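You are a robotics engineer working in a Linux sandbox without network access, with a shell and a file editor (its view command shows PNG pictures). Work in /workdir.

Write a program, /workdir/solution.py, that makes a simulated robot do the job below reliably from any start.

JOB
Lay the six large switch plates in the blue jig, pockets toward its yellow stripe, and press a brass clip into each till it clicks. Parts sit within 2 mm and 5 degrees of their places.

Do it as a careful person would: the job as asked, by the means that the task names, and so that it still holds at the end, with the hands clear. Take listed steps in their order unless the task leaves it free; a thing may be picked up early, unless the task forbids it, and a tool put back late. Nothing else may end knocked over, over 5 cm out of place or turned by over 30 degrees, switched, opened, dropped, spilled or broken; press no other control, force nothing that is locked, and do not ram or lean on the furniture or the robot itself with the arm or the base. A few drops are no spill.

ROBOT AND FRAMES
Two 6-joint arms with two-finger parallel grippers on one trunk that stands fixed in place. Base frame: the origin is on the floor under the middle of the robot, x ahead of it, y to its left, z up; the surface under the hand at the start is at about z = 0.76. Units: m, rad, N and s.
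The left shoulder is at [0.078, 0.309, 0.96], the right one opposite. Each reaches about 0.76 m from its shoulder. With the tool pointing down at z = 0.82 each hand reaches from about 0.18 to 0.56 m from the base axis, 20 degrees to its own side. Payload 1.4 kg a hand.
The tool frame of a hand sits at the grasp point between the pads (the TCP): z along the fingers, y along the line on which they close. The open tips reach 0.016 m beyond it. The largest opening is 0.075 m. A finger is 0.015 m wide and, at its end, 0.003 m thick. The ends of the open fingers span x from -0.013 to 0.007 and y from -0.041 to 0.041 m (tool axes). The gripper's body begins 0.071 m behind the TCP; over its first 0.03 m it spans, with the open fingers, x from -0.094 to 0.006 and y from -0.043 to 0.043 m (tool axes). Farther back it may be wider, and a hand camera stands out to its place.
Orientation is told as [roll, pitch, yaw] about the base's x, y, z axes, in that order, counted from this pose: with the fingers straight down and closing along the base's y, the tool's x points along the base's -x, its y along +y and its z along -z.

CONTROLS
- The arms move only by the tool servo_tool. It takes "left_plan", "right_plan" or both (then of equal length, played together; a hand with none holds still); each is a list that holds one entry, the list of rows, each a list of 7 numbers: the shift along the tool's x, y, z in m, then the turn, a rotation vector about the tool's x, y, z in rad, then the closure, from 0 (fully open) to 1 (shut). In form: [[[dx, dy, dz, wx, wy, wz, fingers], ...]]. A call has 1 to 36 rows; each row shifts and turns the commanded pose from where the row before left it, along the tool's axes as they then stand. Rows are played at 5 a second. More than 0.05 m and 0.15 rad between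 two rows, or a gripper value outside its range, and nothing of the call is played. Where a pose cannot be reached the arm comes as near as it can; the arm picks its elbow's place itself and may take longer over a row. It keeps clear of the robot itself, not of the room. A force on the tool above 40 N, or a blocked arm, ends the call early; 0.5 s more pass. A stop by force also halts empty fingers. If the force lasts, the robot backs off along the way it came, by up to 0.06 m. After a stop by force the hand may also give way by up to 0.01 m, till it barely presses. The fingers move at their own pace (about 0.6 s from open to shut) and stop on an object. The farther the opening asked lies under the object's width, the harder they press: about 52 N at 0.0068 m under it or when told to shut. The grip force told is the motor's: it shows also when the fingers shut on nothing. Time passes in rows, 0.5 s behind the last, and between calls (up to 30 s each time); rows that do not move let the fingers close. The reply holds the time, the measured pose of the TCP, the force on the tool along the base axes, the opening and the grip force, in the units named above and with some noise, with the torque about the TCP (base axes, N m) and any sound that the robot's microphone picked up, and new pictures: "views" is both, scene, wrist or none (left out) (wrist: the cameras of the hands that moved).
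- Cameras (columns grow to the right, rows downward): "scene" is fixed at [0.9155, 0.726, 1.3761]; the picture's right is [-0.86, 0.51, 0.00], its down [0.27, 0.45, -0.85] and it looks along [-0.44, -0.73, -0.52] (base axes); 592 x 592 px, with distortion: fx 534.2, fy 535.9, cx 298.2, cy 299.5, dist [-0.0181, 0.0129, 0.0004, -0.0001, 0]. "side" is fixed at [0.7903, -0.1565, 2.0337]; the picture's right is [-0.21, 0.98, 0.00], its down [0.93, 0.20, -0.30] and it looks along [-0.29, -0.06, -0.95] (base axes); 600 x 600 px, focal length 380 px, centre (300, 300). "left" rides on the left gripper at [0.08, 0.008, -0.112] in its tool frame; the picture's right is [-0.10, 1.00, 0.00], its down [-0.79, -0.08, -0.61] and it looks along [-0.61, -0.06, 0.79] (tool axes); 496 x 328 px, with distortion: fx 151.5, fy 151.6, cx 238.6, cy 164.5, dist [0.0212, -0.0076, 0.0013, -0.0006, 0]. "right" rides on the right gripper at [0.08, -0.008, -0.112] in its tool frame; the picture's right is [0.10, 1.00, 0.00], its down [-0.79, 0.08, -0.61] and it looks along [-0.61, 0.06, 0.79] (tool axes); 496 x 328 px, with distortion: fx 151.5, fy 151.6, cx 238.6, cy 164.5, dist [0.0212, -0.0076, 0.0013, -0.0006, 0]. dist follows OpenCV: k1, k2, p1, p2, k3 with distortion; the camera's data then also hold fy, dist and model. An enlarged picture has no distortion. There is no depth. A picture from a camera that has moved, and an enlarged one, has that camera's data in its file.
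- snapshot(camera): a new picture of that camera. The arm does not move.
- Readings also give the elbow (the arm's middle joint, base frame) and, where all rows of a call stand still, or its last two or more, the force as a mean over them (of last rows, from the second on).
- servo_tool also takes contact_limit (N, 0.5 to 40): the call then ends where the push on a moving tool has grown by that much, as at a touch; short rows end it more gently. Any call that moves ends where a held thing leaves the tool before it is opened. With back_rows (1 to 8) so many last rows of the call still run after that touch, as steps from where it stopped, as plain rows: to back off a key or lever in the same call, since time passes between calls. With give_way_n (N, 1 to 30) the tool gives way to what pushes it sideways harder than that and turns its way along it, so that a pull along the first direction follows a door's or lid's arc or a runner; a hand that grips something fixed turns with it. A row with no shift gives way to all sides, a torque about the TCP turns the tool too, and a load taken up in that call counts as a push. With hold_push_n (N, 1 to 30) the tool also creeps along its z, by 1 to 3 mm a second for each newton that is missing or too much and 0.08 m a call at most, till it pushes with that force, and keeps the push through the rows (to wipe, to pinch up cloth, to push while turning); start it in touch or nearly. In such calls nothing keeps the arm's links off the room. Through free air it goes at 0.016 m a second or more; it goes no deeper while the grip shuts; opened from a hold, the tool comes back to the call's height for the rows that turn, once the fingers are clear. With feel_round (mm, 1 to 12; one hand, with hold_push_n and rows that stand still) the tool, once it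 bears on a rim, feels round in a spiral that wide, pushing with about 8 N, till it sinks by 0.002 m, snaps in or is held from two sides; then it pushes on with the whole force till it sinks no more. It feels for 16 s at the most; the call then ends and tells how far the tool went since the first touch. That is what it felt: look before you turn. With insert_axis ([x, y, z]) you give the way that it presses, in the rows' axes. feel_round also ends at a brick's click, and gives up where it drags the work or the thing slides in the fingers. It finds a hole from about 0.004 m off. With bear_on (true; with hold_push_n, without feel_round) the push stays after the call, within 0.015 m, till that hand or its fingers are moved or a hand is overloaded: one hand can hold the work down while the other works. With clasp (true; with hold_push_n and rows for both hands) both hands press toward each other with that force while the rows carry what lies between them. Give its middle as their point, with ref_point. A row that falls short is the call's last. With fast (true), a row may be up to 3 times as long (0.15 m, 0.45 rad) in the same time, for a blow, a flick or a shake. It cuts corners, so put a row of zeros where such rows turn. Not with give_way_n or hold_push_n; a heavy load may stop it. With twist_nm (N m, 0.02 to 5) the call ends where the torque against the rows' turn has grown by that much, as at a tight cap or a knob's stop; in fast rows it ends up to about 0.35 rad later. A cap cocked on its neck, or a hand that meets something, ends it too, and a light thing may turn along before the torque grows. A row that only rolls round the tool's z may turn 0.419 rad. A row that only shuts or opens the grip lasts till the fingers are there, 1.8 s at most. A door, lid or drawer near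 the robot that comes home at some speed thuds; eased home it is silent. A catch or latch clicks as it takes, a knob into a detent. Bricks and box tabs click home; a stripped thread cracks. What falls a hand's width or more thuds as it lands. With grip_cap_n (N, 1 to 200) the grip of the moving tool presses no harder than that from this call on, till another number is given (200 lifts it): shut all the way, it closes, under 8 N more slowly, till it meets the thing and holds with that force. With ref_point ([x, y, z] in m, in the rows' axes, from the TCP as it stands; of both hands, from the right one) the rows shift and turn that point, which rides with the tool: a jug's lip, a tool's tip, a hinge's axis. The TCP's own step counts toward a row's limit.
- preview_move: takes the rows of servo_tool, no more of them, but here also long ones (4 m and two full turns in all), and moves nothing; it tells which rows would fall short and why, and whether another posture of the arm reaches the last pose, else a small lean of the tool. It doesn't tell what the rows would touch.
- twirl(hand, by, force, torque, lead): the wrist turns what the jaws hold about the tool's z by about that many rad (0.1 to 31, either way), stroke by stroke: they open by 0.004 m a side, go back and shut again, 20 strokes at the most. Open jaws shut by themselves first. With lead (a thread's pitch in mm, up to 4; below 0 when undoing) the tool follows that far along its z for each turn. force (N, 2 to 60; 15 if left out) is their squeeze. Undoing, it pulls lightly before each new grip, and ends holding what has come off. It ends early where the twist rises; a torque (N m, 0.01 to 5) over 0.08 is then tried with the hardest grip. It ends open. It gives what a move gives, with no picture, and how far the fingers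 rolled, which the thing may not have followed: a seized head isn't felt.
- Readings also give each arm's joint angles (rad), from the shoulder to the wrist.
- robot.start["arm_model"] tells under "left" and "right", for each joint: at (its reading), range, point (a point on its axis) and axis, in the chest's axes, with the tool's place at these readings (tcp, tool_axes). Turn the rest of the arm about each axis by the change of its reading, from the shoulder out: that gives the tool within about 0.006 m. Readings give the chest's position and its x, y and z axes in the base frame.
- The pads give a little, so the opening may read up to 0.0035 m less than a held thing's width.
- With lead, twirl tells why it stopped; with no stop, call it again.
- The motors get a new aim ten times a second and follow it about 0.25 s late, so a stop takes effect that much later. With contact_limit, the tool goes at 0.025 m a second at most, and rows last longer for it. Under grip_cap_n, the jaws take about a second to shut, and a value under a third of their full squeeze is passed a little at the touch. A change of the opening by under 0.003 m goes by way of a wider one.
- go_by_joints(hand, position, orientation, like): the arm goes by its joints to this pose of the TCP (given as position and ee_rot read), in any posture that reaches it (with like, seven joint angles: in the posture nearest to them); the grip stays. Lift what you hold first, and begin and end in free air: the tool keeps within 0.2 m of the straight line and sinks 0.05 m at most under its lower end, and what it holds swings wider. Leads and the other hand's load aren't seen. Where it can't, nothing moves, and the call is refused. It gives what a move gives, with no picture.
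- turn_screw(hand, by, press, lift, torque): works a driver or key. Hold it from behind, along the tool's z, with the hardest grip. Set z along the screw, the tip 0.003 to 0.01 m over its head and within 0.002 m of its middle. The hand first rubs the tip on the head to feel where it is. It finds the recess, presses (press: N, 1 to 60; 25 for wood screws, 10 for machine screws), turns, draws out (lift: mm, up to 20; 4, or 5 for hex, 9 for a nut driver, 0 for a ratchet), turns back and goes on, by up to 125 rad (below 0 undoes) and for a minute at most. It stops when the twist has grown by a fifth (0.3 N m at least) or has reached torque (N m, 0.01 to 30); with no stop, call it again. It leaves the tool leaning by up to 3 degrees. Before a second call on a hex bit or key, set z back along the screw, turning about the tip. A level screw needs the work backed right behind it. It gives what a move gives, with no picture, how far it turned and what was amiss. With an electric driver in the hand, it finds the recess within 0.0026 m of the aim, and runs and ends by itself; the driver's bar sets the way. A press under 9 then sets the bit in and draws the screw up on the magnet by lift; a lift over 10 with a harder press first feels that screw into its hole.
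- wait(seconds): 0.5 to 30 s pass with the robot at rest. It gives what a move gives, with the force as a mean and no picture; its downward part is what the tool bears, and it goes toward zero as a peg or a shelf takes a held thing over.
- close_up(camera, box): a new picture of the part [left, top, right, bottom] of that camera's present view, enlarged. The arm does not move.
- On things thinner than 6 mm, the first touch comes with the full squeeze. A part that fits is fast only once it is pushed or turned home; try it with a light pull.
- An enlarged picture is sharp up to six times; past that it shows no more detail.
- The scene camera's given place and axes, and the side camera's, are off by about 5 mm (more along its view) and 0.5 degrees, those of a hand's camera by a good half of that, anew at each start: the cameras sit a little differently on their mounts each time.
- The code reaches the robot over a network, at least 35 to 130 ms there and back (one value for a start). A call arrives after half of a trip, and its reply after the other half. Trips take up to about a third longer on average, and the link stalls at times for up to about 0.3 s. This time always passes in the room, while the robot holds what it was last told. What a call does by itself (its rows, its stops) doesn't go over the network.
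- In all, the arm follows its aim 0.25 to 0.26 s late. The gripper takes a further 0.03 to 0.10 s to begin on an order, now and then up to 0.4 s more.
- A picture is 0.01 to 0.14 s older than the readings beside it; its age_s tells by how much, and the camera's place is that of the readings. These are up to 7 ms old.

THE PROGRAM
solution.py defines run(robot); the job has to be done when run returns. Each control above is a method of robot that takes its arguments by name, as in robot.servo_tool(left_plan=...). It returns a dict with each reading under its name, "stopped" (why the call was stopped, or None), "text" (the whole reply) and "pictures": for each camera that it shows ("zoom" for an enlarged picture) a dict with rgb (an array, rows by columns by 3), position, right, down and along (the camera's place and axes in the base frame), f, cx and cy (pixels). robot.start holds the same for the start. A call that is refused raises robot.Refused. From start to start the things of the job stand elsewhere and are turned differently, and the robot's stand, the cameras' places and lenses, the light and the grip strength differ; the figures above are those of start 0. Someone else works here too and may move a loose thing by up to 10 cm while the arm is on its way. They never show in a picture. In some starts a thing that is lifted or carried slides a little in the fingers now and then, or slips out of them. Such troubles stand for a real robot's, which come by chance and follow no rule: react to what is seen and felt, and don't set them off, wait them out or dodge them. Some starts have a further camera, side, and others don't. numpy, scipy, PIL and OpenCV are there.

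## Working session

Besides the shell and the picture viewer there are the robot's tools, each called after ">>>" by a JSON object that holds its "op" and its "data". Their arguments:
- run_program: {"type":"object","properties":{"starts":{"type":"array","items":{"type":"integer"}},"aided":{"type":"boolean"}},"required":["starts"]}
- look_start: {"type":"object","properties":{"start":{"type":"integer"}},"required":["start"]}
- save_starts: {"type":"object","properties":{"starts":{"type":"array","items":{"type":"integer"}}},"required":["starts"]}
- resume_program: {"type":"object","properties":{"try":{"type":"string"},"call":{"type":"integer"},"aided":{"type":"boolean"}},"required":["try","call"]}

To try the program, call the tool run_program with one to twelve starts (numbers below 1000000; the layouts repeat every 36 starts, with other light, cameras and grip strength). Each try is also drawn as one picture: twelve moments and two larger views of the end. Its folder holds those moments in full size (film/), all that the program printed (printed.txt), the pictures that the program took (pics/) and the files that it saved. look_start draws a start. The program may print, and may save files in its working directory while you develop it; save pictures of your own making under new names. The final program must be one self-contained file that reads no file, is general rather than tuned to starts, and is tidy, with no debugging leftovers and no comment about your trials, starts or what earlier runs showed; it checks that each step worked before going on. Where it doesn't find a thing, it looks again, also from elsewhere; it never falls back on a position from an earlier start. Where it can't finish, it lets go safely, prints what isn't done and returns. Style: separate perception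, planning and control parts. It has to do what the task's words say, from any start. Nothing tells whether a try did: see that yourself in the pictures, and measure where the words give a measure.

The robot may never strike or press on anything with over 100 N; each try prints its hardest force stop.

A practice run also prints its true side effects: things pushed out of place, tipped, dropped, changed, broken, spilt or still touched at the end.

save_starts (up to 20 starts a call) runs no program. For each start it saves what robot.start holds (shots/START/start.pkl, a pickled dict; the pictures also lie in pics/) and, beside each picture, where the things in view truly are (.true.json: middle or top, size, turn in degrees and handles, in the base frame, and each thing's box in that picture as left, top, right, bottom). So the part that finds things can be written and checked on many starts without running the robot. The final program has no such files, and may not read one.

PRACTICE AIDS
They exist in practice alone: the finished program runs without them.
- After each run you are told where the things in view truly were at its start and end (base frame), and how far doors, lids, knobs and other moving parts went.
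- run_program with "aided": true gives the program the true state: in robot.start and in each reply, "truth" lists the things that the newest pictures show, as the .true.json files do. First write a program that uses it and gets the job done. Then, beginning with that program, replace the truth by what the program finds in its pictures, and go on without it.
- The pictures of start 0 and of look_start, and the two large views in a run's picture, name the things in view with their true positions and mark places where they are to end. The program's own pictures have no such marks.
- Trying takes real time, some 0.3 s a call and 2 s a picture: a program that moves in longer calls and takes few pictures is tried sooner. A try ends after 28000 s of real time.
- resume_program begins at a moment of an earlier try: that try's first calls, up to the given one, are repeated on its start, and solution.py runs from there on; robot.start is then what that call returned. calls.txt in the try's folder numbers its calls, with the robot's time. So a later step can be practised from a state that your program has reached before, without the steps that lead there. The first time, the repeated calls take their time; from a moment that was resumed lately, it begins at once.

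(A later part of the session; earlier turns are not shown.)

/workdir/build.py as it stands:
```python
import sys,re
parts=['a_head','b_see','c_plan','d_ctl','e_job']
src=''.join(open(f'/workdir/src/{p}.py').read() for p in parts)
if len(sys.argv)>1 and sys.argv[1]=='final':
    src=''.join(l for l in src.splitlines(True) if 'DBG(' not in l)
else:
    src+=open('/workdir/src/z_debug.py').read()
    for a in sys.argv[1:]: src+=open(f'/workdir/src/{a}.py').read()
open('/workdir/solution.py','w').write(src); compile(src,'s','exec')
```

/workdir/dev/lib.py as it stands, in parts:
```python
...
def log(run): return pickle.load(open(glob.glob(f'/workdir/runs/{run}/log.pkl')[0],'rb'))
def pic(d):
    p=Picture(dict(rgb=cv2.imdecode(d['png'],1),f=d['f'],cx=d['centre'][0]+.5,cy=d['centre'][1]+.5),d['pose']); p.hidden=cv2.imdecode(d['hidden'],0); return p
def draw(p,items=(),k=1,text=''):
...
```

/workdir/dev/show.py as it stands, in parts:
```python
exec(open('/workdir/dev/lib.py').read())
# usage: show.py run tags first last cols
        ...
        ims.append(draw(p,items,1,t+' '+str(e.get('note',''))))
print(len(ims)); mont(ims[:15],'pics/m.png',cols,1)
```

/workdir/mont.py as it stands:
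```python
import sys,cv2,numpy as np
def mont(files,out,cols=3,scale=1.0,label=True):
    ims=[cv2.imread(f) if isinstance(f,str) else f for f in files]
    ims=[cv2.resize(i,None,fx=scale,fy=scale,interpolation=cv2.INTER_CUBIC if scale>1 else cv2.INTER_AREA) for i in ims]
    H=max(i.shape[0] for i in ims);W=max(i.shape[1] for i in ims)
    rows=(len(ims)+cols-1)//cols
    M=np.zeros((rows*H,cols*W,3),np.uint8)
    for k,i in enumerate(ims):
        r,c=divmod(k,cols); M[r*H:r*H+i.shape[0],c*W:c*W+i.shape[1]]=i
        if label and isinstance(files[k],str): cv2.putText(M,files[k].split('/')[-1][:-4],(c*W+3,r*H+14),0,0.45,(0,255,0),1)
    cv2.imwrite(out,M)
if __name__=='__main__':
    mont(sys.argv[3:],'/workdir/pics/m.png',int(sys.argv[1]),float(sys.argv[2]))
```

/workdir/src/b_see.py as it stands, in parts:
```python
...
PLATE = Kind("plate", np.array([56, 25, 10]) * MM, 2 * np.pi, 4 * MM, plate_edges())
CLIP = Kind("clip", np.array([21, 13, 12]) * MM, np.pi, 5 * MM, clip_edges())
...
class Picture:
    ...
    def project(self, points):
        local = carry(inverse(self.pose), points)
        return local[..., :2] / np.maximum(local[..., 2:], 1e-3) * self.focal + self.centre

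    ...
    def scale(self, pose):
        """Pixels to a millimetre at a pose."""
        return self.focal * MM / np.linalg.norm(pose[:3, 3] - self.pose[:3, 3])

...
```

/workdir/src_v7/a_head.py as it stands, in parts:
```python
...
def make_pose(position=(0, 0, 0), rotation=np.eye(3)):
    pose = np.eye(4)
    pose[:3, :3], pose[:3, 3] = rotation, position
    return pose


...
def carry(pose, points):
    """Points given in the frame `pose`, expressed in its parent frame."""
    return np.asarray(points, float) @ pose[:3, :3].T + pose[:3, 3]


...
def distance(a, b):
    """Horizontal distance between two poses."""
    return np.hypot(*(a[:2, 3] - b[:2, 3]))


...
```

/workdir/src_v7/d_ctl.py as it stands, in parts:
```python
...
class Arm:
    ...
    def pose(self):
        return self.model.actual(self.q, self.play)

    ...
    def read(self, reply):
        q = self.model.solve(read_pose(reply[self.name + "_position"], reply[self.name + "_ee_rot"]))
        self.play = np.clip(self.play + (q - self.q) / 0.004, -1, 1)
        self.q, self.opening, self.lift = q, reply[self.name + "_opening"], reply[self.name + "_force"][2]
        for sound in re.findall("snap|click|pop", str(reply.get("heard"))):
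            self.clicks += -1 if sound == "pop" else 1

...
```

>>> {"op": "run_program", "data": {"starts": [20,23,24,26,28,29]}}

```text
start 20: the program ran to its end; ended at 596 s after 223 calls; force stops 0; side effects: none; picture: runs/023_start20/film.png
truly, at the start (base frame, m): large switch plate middle [0.497, -0.235, 0.765], turned 8.0 degrees; large switch plate middle [0.435, -0.325, 0.765], turned 14.0 degrees; large switch plate middle [0.57, -0.351, 0.765], turned -177.0 degrees; large switch plate middle [0.459, -0.41, 0.765], turned 165.0 degrees; large switch plate middle [0.597, -0.515, 0.765], turned 140.0 degrees; large switch plate middle [0.558, -0.439, 0.765], turned -25.0 degrees; brass contact clip middle [0.309, 0.282, 0.766], turned 158.0 degrees; brass contact clip middle [0.445, 0.287, 0.766], turned 49.0 degrees; brass contact clip middle [0.466, 0.209, 0.766], turned -148.0 degrees; brass contact clip middle [0.507, 0.325, 0.766], turned 72.0 degrees; brass contact clip middle [0.44, 0.095, 0.766], turned 3.0 degrees; brass contact clip middle [0.593, 0.114, 0.766], turned -162.0 degrees; steel clip dish middle [0.53, 0.025, 0.765], turned 94.0 degrees; moulded switch plate middle [0.649, 0.096, 0.762], turned -56.0 degrees; moulded switch plate middle [0.666, 0.083, 0.767], turned -96.0 degrees; moulded switch plate middle [0.664, 0.031, 0.767], turned -148.0 degrees
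truly, at the end (base frame, m): large switch plate middle [0.497, -0.235, 0.765], turned 8.0 degrees; large switch plate middle [0.435, -0.325, 0.765], turned 14.0 degrees; large switch plate middle [0.57, -0.351, 0.765], turned -177.0 degrees; large switch plate middle [0.301, -0.479, 0.765], turned 169.0 degrees; large switch plate middle [0.597, -0.515, 0.765], turned 140.0 degrees; large switch plate middle [0.558, -0.439, 0.765], turned -25.0 degrees; brass contact clip middle [0.309, 0.282, 0.766], turned 158.0 degrees; brass contact clip middle [0.437, 0.288, 0.766], turned 118.0 degrees; brass contact clip middle [0.466, 0.209, 0.766], turned -148.0 degrees; brass contact clip middle [0.507, 0.325, 0.766], turned 72.0 degrees; brass contact clip middle [0.44, 0.095, 0.766], turned 3.0 degrees; brass contact clip middle [0.593, 0.114, 0.766], turned -162.0 degrees; press lever middle [0.566, -0.771, 1.047], turned to -0.0 degrees (shut 0.0, open 95.0); microfibre cloth middle [0.308, -0.838, 0.763]
truly, parts that move: press lever turns from 0 (shut) to 95 (open) degrees: -0 at the start, -0 to -0 on the way, -0 at the end; pliers handle turns from 0 (shut) to 17 (open) degrees: 0 at the start, 0 to 0 on the way, 0 at the end
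tip clip 42
after tip [array([0.398, 0.917, 0.004])] 0 305.1
clip askew left 0 missing 0 348.2
tip plate 47
after tip [array([0.973, 0.231, 0.002])] 0 398.4
tip plate 0
Setback: a plate is no longer where it was.
Setback: the right arm stopped: stopped in row 17 (right hand): the held thing left the tool; the commanded pose is now the measured one.
Setback: a plate is no longer where it was.
plate askew left 0 missing 0 583.7
Not done: slot 1 lacks its plate; slot 2 lacks its plate; slot 3 lacks its plate; slot 4 lacks its plate; slot 5 lacks its plate; slot 6 lacks its plate; slot 1 lacks its clip; slot 2 lacks its clip; slot 3 lacks its clip; slot 4 lacks its clip; slot 5 lacks its clip; slot 6 lacks its clip.
t 596 calls 223 cpu 182

start 23: the program ran to its end; ended at 589 s after 245 calls; force stops 0; side effects: none; picture: runs/023_start23/film.png
truly, at the start (base frame, m): large switch plate middle [0.524, -0.292, 0.765], turned 124.0 degrees; large switch plate middle [0.437, -0.148, 0.765], turned 19.0 degrees; large switch plate middle [0.558, -0.22, 0.765], turned 0.0 degrees; large switch plate middle [0.623, -0.372, 0.765], turned -161.0 degrees; large switch plate middle [0.542, -0.063, 0.765], turned -57.0 degrees; large switch plate middle [0.527, -0.377, 0.765], turned 24.0 degrees; brass contact clip middle [0.637, 0.336, 0.766], turned -169.0 degrees; brass contact clip middle [0.466, 0.401, 0.766], turned 80.0 degrees; brass contact clip middle [0.482, 0.254, 0.766], turned 68.0 degrees; brass contact clip middle [0.504, 0.034, 0.766], turned -142.0 degrees; brass contact clip middle [0.595, -0.006, 0.766], turned 42.0 degrees; brass contact clip middle [0.597, 0.301, 0.766], turned -109.0 degrees; contact clip middle [0.513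, 0.12, 0.765], turned -134.0 degrees; contact clip middle [0.51, 0.092, 0.765], turned 129.0 degrees; contact clip middle [0.516, 0.104, 0.765], turned 108.0 degrees; contact clip middle [0.522, 0.136, 0.765], turned -161.0 degrees
truly, at the end (base frame, m): large switch plate middle [0.524, -0.292, 0.765], turned 124.0 degrees; large switch plate middle [0.432, -0.164, 0.765], turned 21.0 degrees; large switch plate middle [0.558, -0.22, 0.765], turned 0.0 degrees; large switch plate middle [0.623, -0.372, 0.765], turned -161.0 degrees; large switch plate middle [0.542, -0.063, 0.765], turned -57.0 degrees; large switch plate middle [0.527, -0.377, 0.765], turned 24.0 degrees; brass contact clip middle [0.637, 0.336, 0.766], turned -169.0 degrees; brass contact clip middle [0.405, 0.403, 0.766], turned 167.0 degrees; brass contact clip middle [0.482, 0.254, 0.766], turned 68.0 degrees; brass contact clip middle [0.504, 0.034, 0.766], turned -142.0 degrees; brass contact clip middle [0.595, -0.006, 0.766], turned 42.0 degrees; brass contact clip middle [0.597, 0.301, 0.766], turned -109.0 degrees; press lever middle [0.566, -0.671, 1.047], turned to -0.0 degrees (shut 0.0, open 95.0); microfibre cloth middle [0.307, -0.738, 0.763]; press ram middle [0.63, -0.714, 0.96], slid to -0.0 (shut 0.0, open 0.062)
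truly, parts that move: press lever turns from 0 (shut) to 95 (open) degrees: -0 at the start, -0 to -0 on the way, -0 at the end; press ram slides from 0 (shut) to 62 (open) mm: -0 at the start, -0 to -0 on the way, -0 at the end; probe arm turns from -48 (shut) to 0 (open) degrees: -48 at the start, -48 to -48 on the way, -48 at the end
tip clip 42
after tip [array([0.15 , 0.989, 0.004])] 0 290.6
Setback: the clip is not under the hand.
Setback: a clip is no longer where it was.
clip askew left 0 missing 0 371.1
tip plate -33
after tip [array([-0.976, -0.217, -0.008])] 0 418.5
tip plate 15
plate askew left 0 missing 0 574.9
Not done: slot 1 lacks its plate; slot 2 lacks its plate; slot 3 lacks its plate; slot 4 lacks its plate; slot 5 lacks its plate; slot 6 lacks its plate; slot 1 lacks its clip; slot 2 lacks its clip; slot 3 lacks its clip; slot 4 lacks its clip; slot 5 lacks its clip; slot 6 lacks its clip.
t 589 calls 245 cpu 156

start 24: the program ran to its end; ended at 620 s after 223 calls; force stops 0; side effects: none; picture: runs/023_start24/film.png
truly, at the start (base frame, m): large switch plate middle [0.615, -0.359, 0.765], turned -131.0 degrees; large switch plate middle [0.442, -0.292, 0.765], turned 6.0 degrees; large switch plate middle [0.486, -0.391, 0.765], turned 116.0 degrees; large switch plate middle [0.521, -0.226, 0.765], turned 140.0 degrees; large switch plate middle [0.479, -0.072, 0.765], turned -65.0 degrees; large switch plate middle [0.553, -0.081, 0.765], turned -25.0 degrees; brass contact clip middle [0.627, 0.222, 0.766], turned -67.0 degrees; brass contact clip middle [0.405, 0.192, 0.766], turned 72.0 degrees; brass contact clip middle [0.439, 0.16, 0.766], turned -85.0 degrees; brass contact clip middle [0.579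, 0.178, 0.766], turned 11.0 degrees; brass contact clip middle [0.508, 0.251, 0.766], turned -44.0 degrees; brass contact clip middle [0.609, 0.296, 0.766], turned -101.0 degrees; contact clip middle [0.51, 0.042, 0.765], turned 129.0 degrees; contact clip middle [0.527, 0.04, 0.765], turned 106.0 degrees; contact clip middle [0.516, 0.054, 0.765], turned 108.0 degrees; contact clip middle [0.513, 0.07, 0.765], turned -134.0 degrees
truly, at the end (base frame, m): large switch plate middle [0.615, -0.359, 0.765], turned -131.0 degrees; large switch plate middle [0.275, -0.096, 0.765], turned -62.0 degrees; large switch plate middle [0.486, -0.391, 0.765], turned 116.0 degrees; large switch plate middle [0.521, -0.226, 0.765], turned 140.0 degrees; large switch plate middle [0.479, -0.072, 0.765], turned -65.0 degrees; large switch plate middle [0.553, -0.081, 0.765], turned -25.0 degrees; brass contact clip middle [0.627, 0.222, 0.766], turned -67.0 degrees; brass contact clip middle [0.405, 0.192, 0.766], turned 72.0 degrees; brass contact clip middle [0.441, 0.181, 0.766], turned 132.0 degrees; brass contact clip middle [0.579, 0.178, 0.766], turned 11.0 degrees; brass contact clip middle [0.508, 0.251, 0.766], turned -44.0 degrees; brass contact clip middle [0.609, 0.296, 0.766], turned -101.0 degrees; press lever middle [0.566, -0.721, 1.047], turned to -0.0 degrees (shut 0.0, open 95.0); microfibre cloth middle [0.307, -0.788, 0.763]
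truly, parts that move: press lever turns from 0 (shut) to 95 (open) degrees: -0 at the start, -0 to -0 on the way, -0 at the end; press ram slides from 0 (shut) to 62 (open) mm: -0 at the start, -0 to -0 on the way, -0 at the end; probe arm turns from -48 (shut) to 0 (open) degrees: -48 at the start, -48 to -48 on the way, -48 at the end
tip clip 42
after tip [array([ 0.311,  0.95 , -0.   ])] 0 293.7
clip askew left 0 missing 0 348.4
tip plate -33
after tip [array([-0.958,  0.287, -0.007])] 0 439.9
a plate is no longer where it was
plate askew left 0 missing 0 605.0
Not done: slot 1 lacks its plate; slot 2 lacks its plate; slot 3 lacks its plate; slot 4 lacks its plate; slot 5 lacks its plate; slot 6 lacks its plate; slot 1 lacks its clip; slot 2 lacks its clip; slot 3 lacks its clip; slot 4 lacks its clip; slot 5 lacks its clip; slot 6 lacks its clip.
t 620 calls 223 cpu 182

start 26: the program ran to its end; ended at 555 s after 208 calls; force stops 0; side effects: none; picture: runs/023_start26/film.png
truly, at the start (base frame, m): large switch plate middle [0.486, -0.057, 0.765], turned -96.0 degrees; large switch plate middle [0.436, -0.27, 0.765], turned 7.0 degrees; large switch plate middle [0.6, -0.455, 0.765], turned -169.0 degrees; large switch plate middle [0.537, -0.11, 0.765], turned 87.0 degrees; large switch plate middle [0.507, -0.192, 0.765], turned -22.0 degrees; large switch plate middle [0.567, -0.325, 0.765], turned -57.0 degrees; brass contact clip middle [0.468, 0.32, 0.766], turned 173.0 degrees; brass contact clip middle [0.453, 0.193, 0.766], turned -143.0 degrees; brass contact clip middle [0.504, 0.216, 0.766], turned 106.0 degrees; brass contact clip middle [0.45, 0.357, 0.766], turned -9.0 degrees; brass contact clip middle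 [0.57, 0.263, 0.766], turned -140.0 degrees; brass contact clip middle [0.489, 0.4, 0.766], turned -112.0 degrees; steel clip dish middle [0.53, 0.075, 0.765], turned 94.0 degrees; moulded switch plate middle [0.649, 0.145, 0.762], turned -56.0 degrees; moulded switch plate middle [0.666, 0.132, 0.767], turned -96.0 degrees; moulded switch plate middle [0.653, -0.057, 0.762], turned -63.0 degrees
truly, at the end (base frame, m): large switch plate middle [0.486, -0.057, 0.765], turned -96.0 degrees; large switch plate middle [0.37, -0.394, 0.765], turned 131.0 degrees; large switch plate middle [0.6, -0.455, 0.765], turned -169.0 degrees; large switch plate middle [0.537, -0.11, 0.765], turned 87.0 degrees; large switch plate middle [0.507, -0.192, 0.765], turned -22.0 degrees; large switch plate middle [0.567, -0.325, 0.765], turned -57.0 degrees; brass contact clip middle [0.483, 0.252, 0.766], turned 172.0 degrees; brass contact clip middle [0.453, 0.193, 0.766], turned -143.0 degrees; brass contact clip middle [0.504, 0.216, 0.766], turned 106.0 degrees; brass contact clip middle [0.45, 0.357, 0.766], turned -9.0 degrees; brass contact clip middle [0.57, 0.263, 0.766], turned -140.0 degrees; brass contact clip middle [0.489, 0.4, 0.766], turned -112.0 degrees; press lever middle [0.566, -0.721, 1.047], turned to -0.0 degrees (shut 0.0, open 95.0); microfibre cloth middle [0.307, -0.788, 0.763]
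truly, parts that move: press lever turns from 0 (shut) to 95 (open) degrees: -0 at the start, -0 to -0 on the way, -0 at the end; press ram slides from 0 (shut) to 62 (open) mm: -0 at the start, -0 to -0 on the way, -0 at the end; probe arm turns from -48 (shut) to 0 (open) degrees: -48 at the start, -48 to -48 on the way, -48 at the end; pliers handle turns from 0 (shut) to 17 (open) degrees: 0 at the start, 0 to 0 on the way, 0 at the end
tip clip 42
Setback: the clip is not under the hand.
after tip [array([-0., -0., -1.])] 0 269.1
Setback: a clip is no longer where it was.
clip askew left 0 missing 0 331.6
tip plate -33
after tip [array([-0.295, -0.956, -0.003])] 0 378.2
tip plate -33
plate askew left 0 missing 0 544.0
Not done: slot 1 lacks its plate; slot 2 lacks its plate; slot 3 lacks its plate; slot 4 lacks its plate; slot 5 lacks its plate; slot 6 lacks its plate; slot 1 lacks its clip; slot 2 lacks its clip; slot 3 lacks its clip; slot 4 lacks its clip; slot 5 lacks its clip; slot 6 lacks its clip.
t 555 calls 208 cpu 175

start 28: the program ran to its end; ended at 474 s after 197 calls; force stops 0; side effects: none; picture: runs/023_start28/film.png
truly, at the start (base frame, m): large switch plate middle [0.518, -0.219, 0.765], turned 12.0 degrees; large switch plate middle [0.433, -0.322, 0.765], turned 18.0 degrees; large switch plate middle [0.562, -0.118, 0.765], turned -60.0 degrees; large switch plate middle [0.551, -0.416, 0.765], turned -166.0 degrees; large switch plate middle [0.474, -0.461, 0.765], turned 27.0 degrees; large switch plate middle [0.534, -0.318, 0.765], turned -55.0 degrees; brass contact clip middle [0.546, 0.153, 0.766], turned 179.0 degrees; brass contact clip middle [0.315, 0.06, 0.766], turned -45.0 degrees; brass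 contact clip middle [0.455, -0.007, 0.766], turned 75.0 degrees; brass contact clip middle [0.457, -0.142, 0.766], turned -141.0 degrees; brass contact clip middle [0.507, 0.21, 0.766], turned -53.0 degrees; brass contact clip middle [0.492, 0.127, 0.766], turned -4.0 degrees; steel clip dish middle [0.53, 0.025, 0.765], turned 94.0 degrees; assembled switch plate middle [0.63, -0.27, 0.762], turned 85.0 degrees; assembled switch plate middle [0.624, -0.308, 0.762], turned 84.0 degrees; assembled switch plate middle [0.639, -0.233, 0.762], turned 85.0 degrees
truly, at the end (base frame, m): large switch plate middle [0.518, -0.219, 0.765], turned 12.0 degrees; large switch plate middle [0.392, -0.278, 0.765], turned 155.0 degrees; large switch plate middle [0.562, -0.118, 0.765], turned -60.0 degrees; large switch plate middle [0.551, -0.416, 0.765], turned -166.0 degrees; large switch plate middle [0.474, -0.461, 0.765], turned 27.0 degrees; large switch plate middle [0.534, -0.318, 0.765], turned -55.0 degrees; brass contact clip middle [0.546, 0.153, 0.766], turned 179.0 degrees; brass contact clip middle [0.315, 0.06, 0.766], turned -45.0 degrees; brass contact clip middle [0.455, -0.007, 0.766], turned 75.0 degrees; brass contact clip middle [0.494, -0.157, 0.766], turned 139.0 degrees; brass contact clip middle [0.507, 0.21, 0.766], turned -53.0 degrees; brass contact clip middle [0.492, 0.127, 0.766], turned -4.0 degrees; press lever middle [0.566, -0.771, 1.047], turned to -0.0 degrees (shut 0.0, open 95.0); microfibre cloth middle [0.307, -0.838, 0.763]
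truly, parts that move: press lever turns from 0 (shut) to 95 (open) degrees: -0 at the start, -0 to -0 on the way, -0 at the end; pliers handle turns from 0 (shut) to 17 (open) degrees: 0 at the start, 0 to 0 on the way, 0 at the end
tip clip 0
after tip [] 0 297.6
clip askew left 0 missing 0 297.6
tip plate -33
after tip [array([-0.448, -0.894, -0.002])] 0 336.5
tip plate -33
plate askew left 0 missing 0 461.3
Not done: slot 1 lacks its plate; slot 2 lacks its plate; slot 3 lacks its plate; slot 4 lacks its plate; slot 5 lacks its plate; slot 6 lacks its plate; slot 1 lacks its clip; slot 2 lacks its clip; slot 3 lacks its clip; slot 4 lacks its clip; slot 5 lacks its clip; slot 6 lacks its clip.
t 474 calls 197 cpu 117

start 29: the program ran to its end; ended at 533 s after 213 calls; force stops 0; side effects: none; picture: runs/023_start29/film.png
truly, at the start (base frame, m): large switch plate middle [0.464, 0.052, 0.765], turned 71.0 degrees; large switch plate middle [0.441, -0.129, 0.765], turned 13.0 degrees; large switch plate middle [0.543, -0.384, 0.765], turned 145.0 degrees; large switch plate middle [0.53, 0.011, 0.765], turned -118.0 degrees; large switch plate middle [0.487, -0.203, 0.765], turned -134.0 degrees; large switch plate middle [0.506, -0.103, 0.765], turned -100.0 degrees; brass contact clip middle [0.667, 0.384, 0.766], turned 14.0 degrees; brass contact clip middle [0.518, 0.323, 0.766], turned -20.0 degrees; brass contact clip middle [0.535, 0.386, 0.766], turned 74.0 degrees; brass contact clip middle [0.47, 0.41, 0.766], turned -38.0 degrees; brass contact clip middle [0.575, 0.302, 0.766], turned 41.0 degrees; brass contact clip middle [0.471, 0.327, 0.766], turned 172.0 degrees; press lever middle [0.566, -0.621, 1.047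], turned to -0.0 degrees (shut 0.0, open 95.0); microfibre cloth middle [0.307, -0.688, 0.763]; press ram middle [0.63, -0.664, 0.96], slid to -0.0 (shut 0.0, open 0.062); assembled switch plate middle [0.624, -0.158, 0.762], turned 84.0 degrees
truly, at the end (base frame, m): large switch plate middle [0.464, 0.052, 0.765], turned 71.0 degrees; large switch plate middle [0.364, -0.122, 0.765], turned 177.0 degrees; large switch plate middle [0.543, -0.384, 0.765], turned 145.0 degrees; large switch plate middle [0.53, 0.011, 0.765], turned -118.0 degrees; large switch plate middle [0.487, -0.203, 0.765], turned -134.0 degrees; large switch plate middle [0.506, -0.103, 0.765], turned -100.0 degrees; brass contact clip middle [0.667, 0.384, 0.766], turned 14.0 degrees; brass contact clip middle [0.518, 0.323, 0.766], turned -20.0 degrees; brass contact clip middle [0.535, 0.386, 0.766], turned 74.0 degrees; brass contact clip middle [0.47, 0.41, 0.766], turned -38.0 degrees; brass contact clip middle [0.575, 0.302, 0.766], turned 41.0 degrees; brass contact clip middle [0.525, 0.283, 0.766], turned -3.0 degrees; microfibre cloth middle [0.307, -0.688, 0.763]; press lever middle [0.566, -0.621, 1.047], turned to -0.0 degrees (shut 0.0, open 95.0); press ram middle [0.63, -0.664, 0.96], slid to -0.0 (shut 0.0, open 0.062)
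truly, parts that move: press lever turns from 0 (shut) to 95 (open) degrees: -0 at the start, -0 to -0 on the way, -0 at the end; press ram slides from 0 (shut) to 62 (open) mm: -0 at the start, -0 to -0 on the way, -0 at the end; probe arm turns from -48 (shut) to 0 (open) degrees: -48 at the start, -48 to -48 on the way, -48 at the end
tip clip -25
after tip [array([-0.997,  0.077,  0.001])] 0 306.7
clip askew left 0 missing 0 362.2
tip plate 47
after tip [array([ 0.882, -0.471, -0.005])] 0 419.8
tip plate -33
plate askew left 0 missing 0 519.4
Not done: slot 1 lacks its plate; slot 2 lacks its plate; slot 3 lacks its plate; slot 4 lacks its plate; slot 5 lacks its plate; slot 6 lacks its plate; slot 1 lacks its clip; slot 2 lacks its clip; slot 3 lacks its clip; slot 4 lacks its clip; slot 5 lacks its clip; slot 6 lacks its clip.
t 533 calls 213 cpu 134
```

```bash
cd /workdir; cat dev/show.py | head -30; cat > /tmp/t11.py <<'EOF'
exec(open('/workdir/dev/lib.py').read())
ims=[]
for s in (20,23,24,26,28,29):
    L=log(f'023_start{s}'); row=[]
    first=[e['call'] for e in L if e['tag']=='move'][0]
    for e in L:
        if e['tag']=='hover':
            kind={'plate':PLATE,'clip':CLIP}[e['kind']]; p=pic(e['picture']); pose=e['fit']['pose']
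            c=p.project(carry(pose@kind.middle,[(0,0,0)]))[0]; k=160/(p.scale(pose)*(45 if kind is CLIP else 85))
            im=draw(p,[(kind.edges,pose)],k); t=p.project(carry(pose,[(0,0,.012),(0,0,.018)]))*k; cv2.arrowedLine(im,tuple(map(int,t[0])),tuple(map(int,t[1])),(0,255,0),2)
            im=cv2.getRectSubPix(im,(160,160),tuple(map(float,c*k))); cv2.putText(im,f"{s} {e['call']} {e['fit']['score']:.2f}",(2,12),0,.4,(0,255,255)); row.append(im)
    e=[e for e in L if e['tag']=='examine'][-1]; p=pic(e['picture']); row=row[:8]
    row+=[np.zeros((160,160,3),np.uint8)]*(8-len(row))
    f=[f for f in e['fits'] if f['kind']=='plate']; f=min(f,key=lambda f:distance(f['pose'],make_pose(e['point'])))
    row.append(cv2.getRectSubPix(draw(p),(160,160),tuple(map(float,p.project(f['pose'][:3,3])))))
    ims+=row
mont(ims,'pics/m.png',9,1)
EOF
python3 /tmp/t11.py
```

```text
exec(open('/workdir/dev/lib.py').read())
# usage: show.py run tags first last cols
run=sys.argv[1]; tags=sys.argv[2].split(','); a=int(sys.argv[3]); b=int(sys.argv[4]); cols=int(sys.argv[5]) if len(sys.argv)>5 else 3
ims=[]
K={'plate':PLATE,'clip':CLIP}
for e in log(run):
    if 'picture' in e and (e['tag'] in tags or tags==['all']) and a<=e['call']<=b:
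        p=pic(e['picture']); items=[]; t=f"{e['call']} {e['tag']}"
        edges=e['edges'] if 'edges' in e else K[e['kind']].edges if 'kind' in e else None
        for f in ([e['fit']] if e.get('fit') else [])+list(e.get('fits',[])):
            items.append((K[f['kind']].edges if 'kind' in f else edges,f['pose'])); t+=' %.2f/%.2f'%(f['score'],f['seen'])
        ims.append(draw(p,items,1,t+' '+str(e.get('note',''))))
print(len(ims)); mont(ims[:15],'pics/m.png',cols,1)Traceback (most recent call last):
  File "/tmp/t11.py", line 14, in <module>
    f=[f for f in e['fits'] if f['kind']=='plate']; f=min(f,key=lambda f:distance(f['pose'],make_pose(e['point'])))
                                                      ~~~^^^^^^^^^^^^^^^^^^^^^^^^^^^^^^^^^^^^^^^^^^^^^^^^^^^^^^^^^^
ValueError: min() iterable argument is empty
```

View /workdir/pics/m.png

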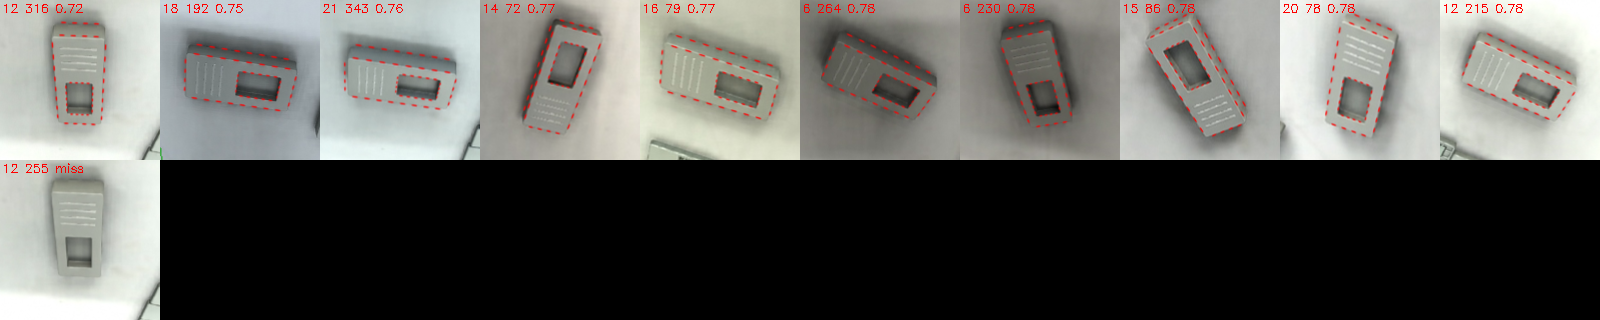

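```bash
cd /workdir; sed -i "s/e=\[e for e in L if e\['tag'\]=='examine'\]\[-1\]/e=[e for e in L if e['tag']=='examine' and any(f['kind']=='plate' for f in e['fits'])][-1]/" /tmp/t11.py; python3 /tmp/t11.py; python3 dev/trace.py 023_start20 165 223 | cut -c1-170 | head -60
```

```text
grip[2.3 0.5 3.0] o-0.8 
178 t410 plate r q0 t0 a0 g8.0 [0.381 -0.392 0.774]>[0.34 -0.43] hov 0.91[-1.7 1.8 2.2] a grip[2.1 -0.9 2.6] o-0.7 
  199 SETBACK a plate is no longer where it was 
203 t503 plate r q1 t-33 a0 g8.0 [0.340 -0.426 0.774]>[0.30 -0.47] hov 1.00[0.7 2.1 -0.4] a a grip[1.6 -1.4 0.8] o-2.4 <211 stopped in row 17 (right hand): the held thing
  211 SETBACK the right arm stopped: stopped in row 17 (right hand): the held thing left the tool; the commanded pose is now the measured one 
  220 SETBACK a plate is no longer where it was 
```

View /workdir/pics/m.png

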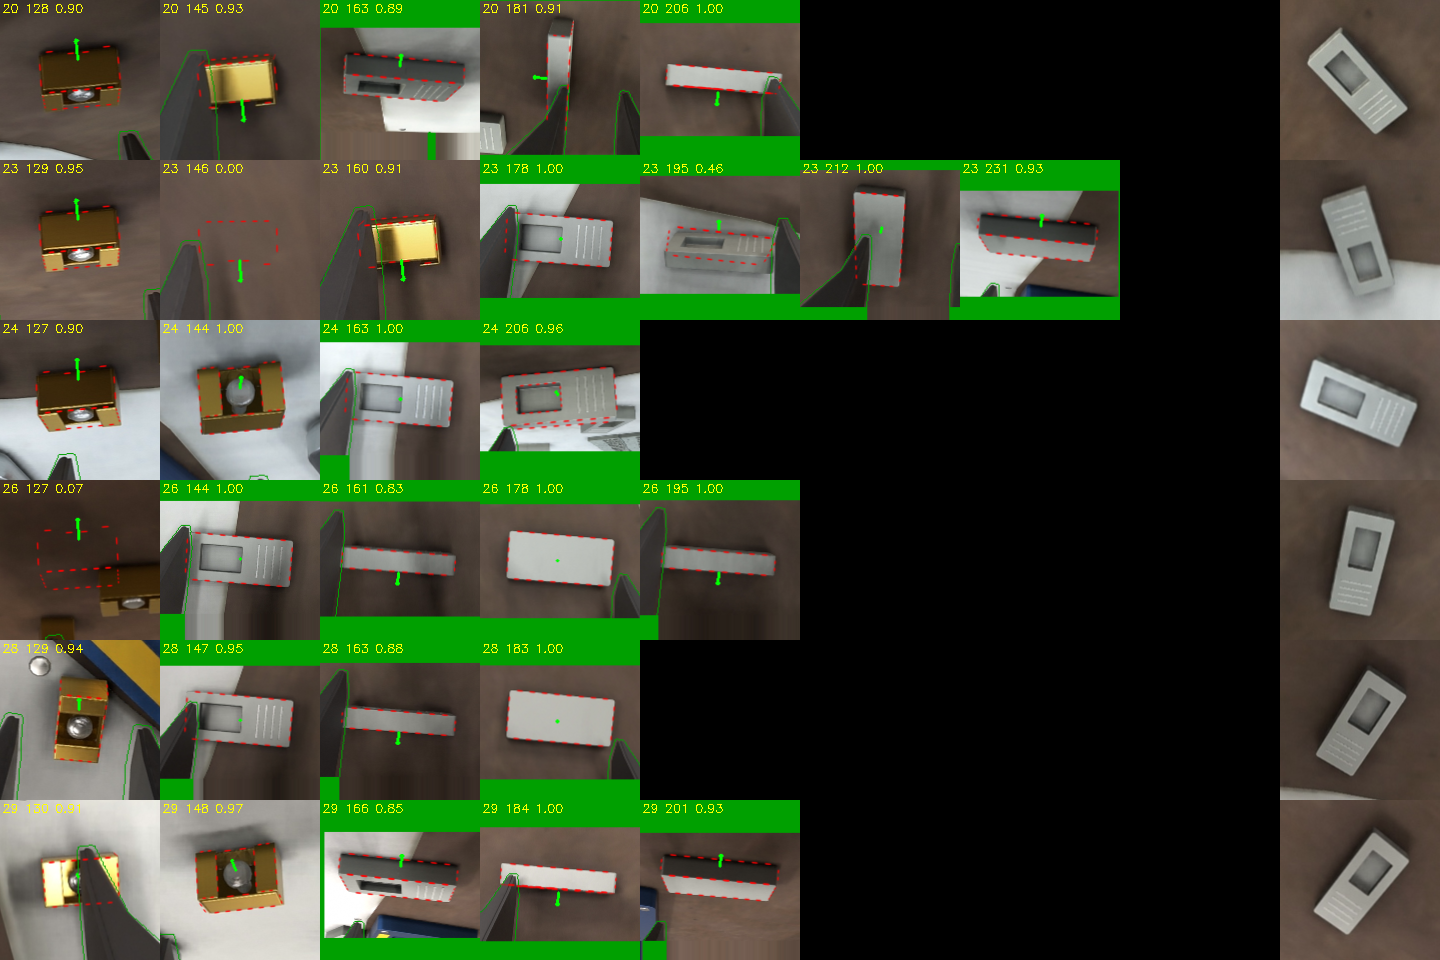

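```bash
cd /workdir; rm -rf src_v7; cp -r src src_v7; python3 build.py; df -h /workdir | tail -1; du -sh runs
```

```text
/dev/vda        252G  4.1G   78G   5% /
2.3G	runs
```

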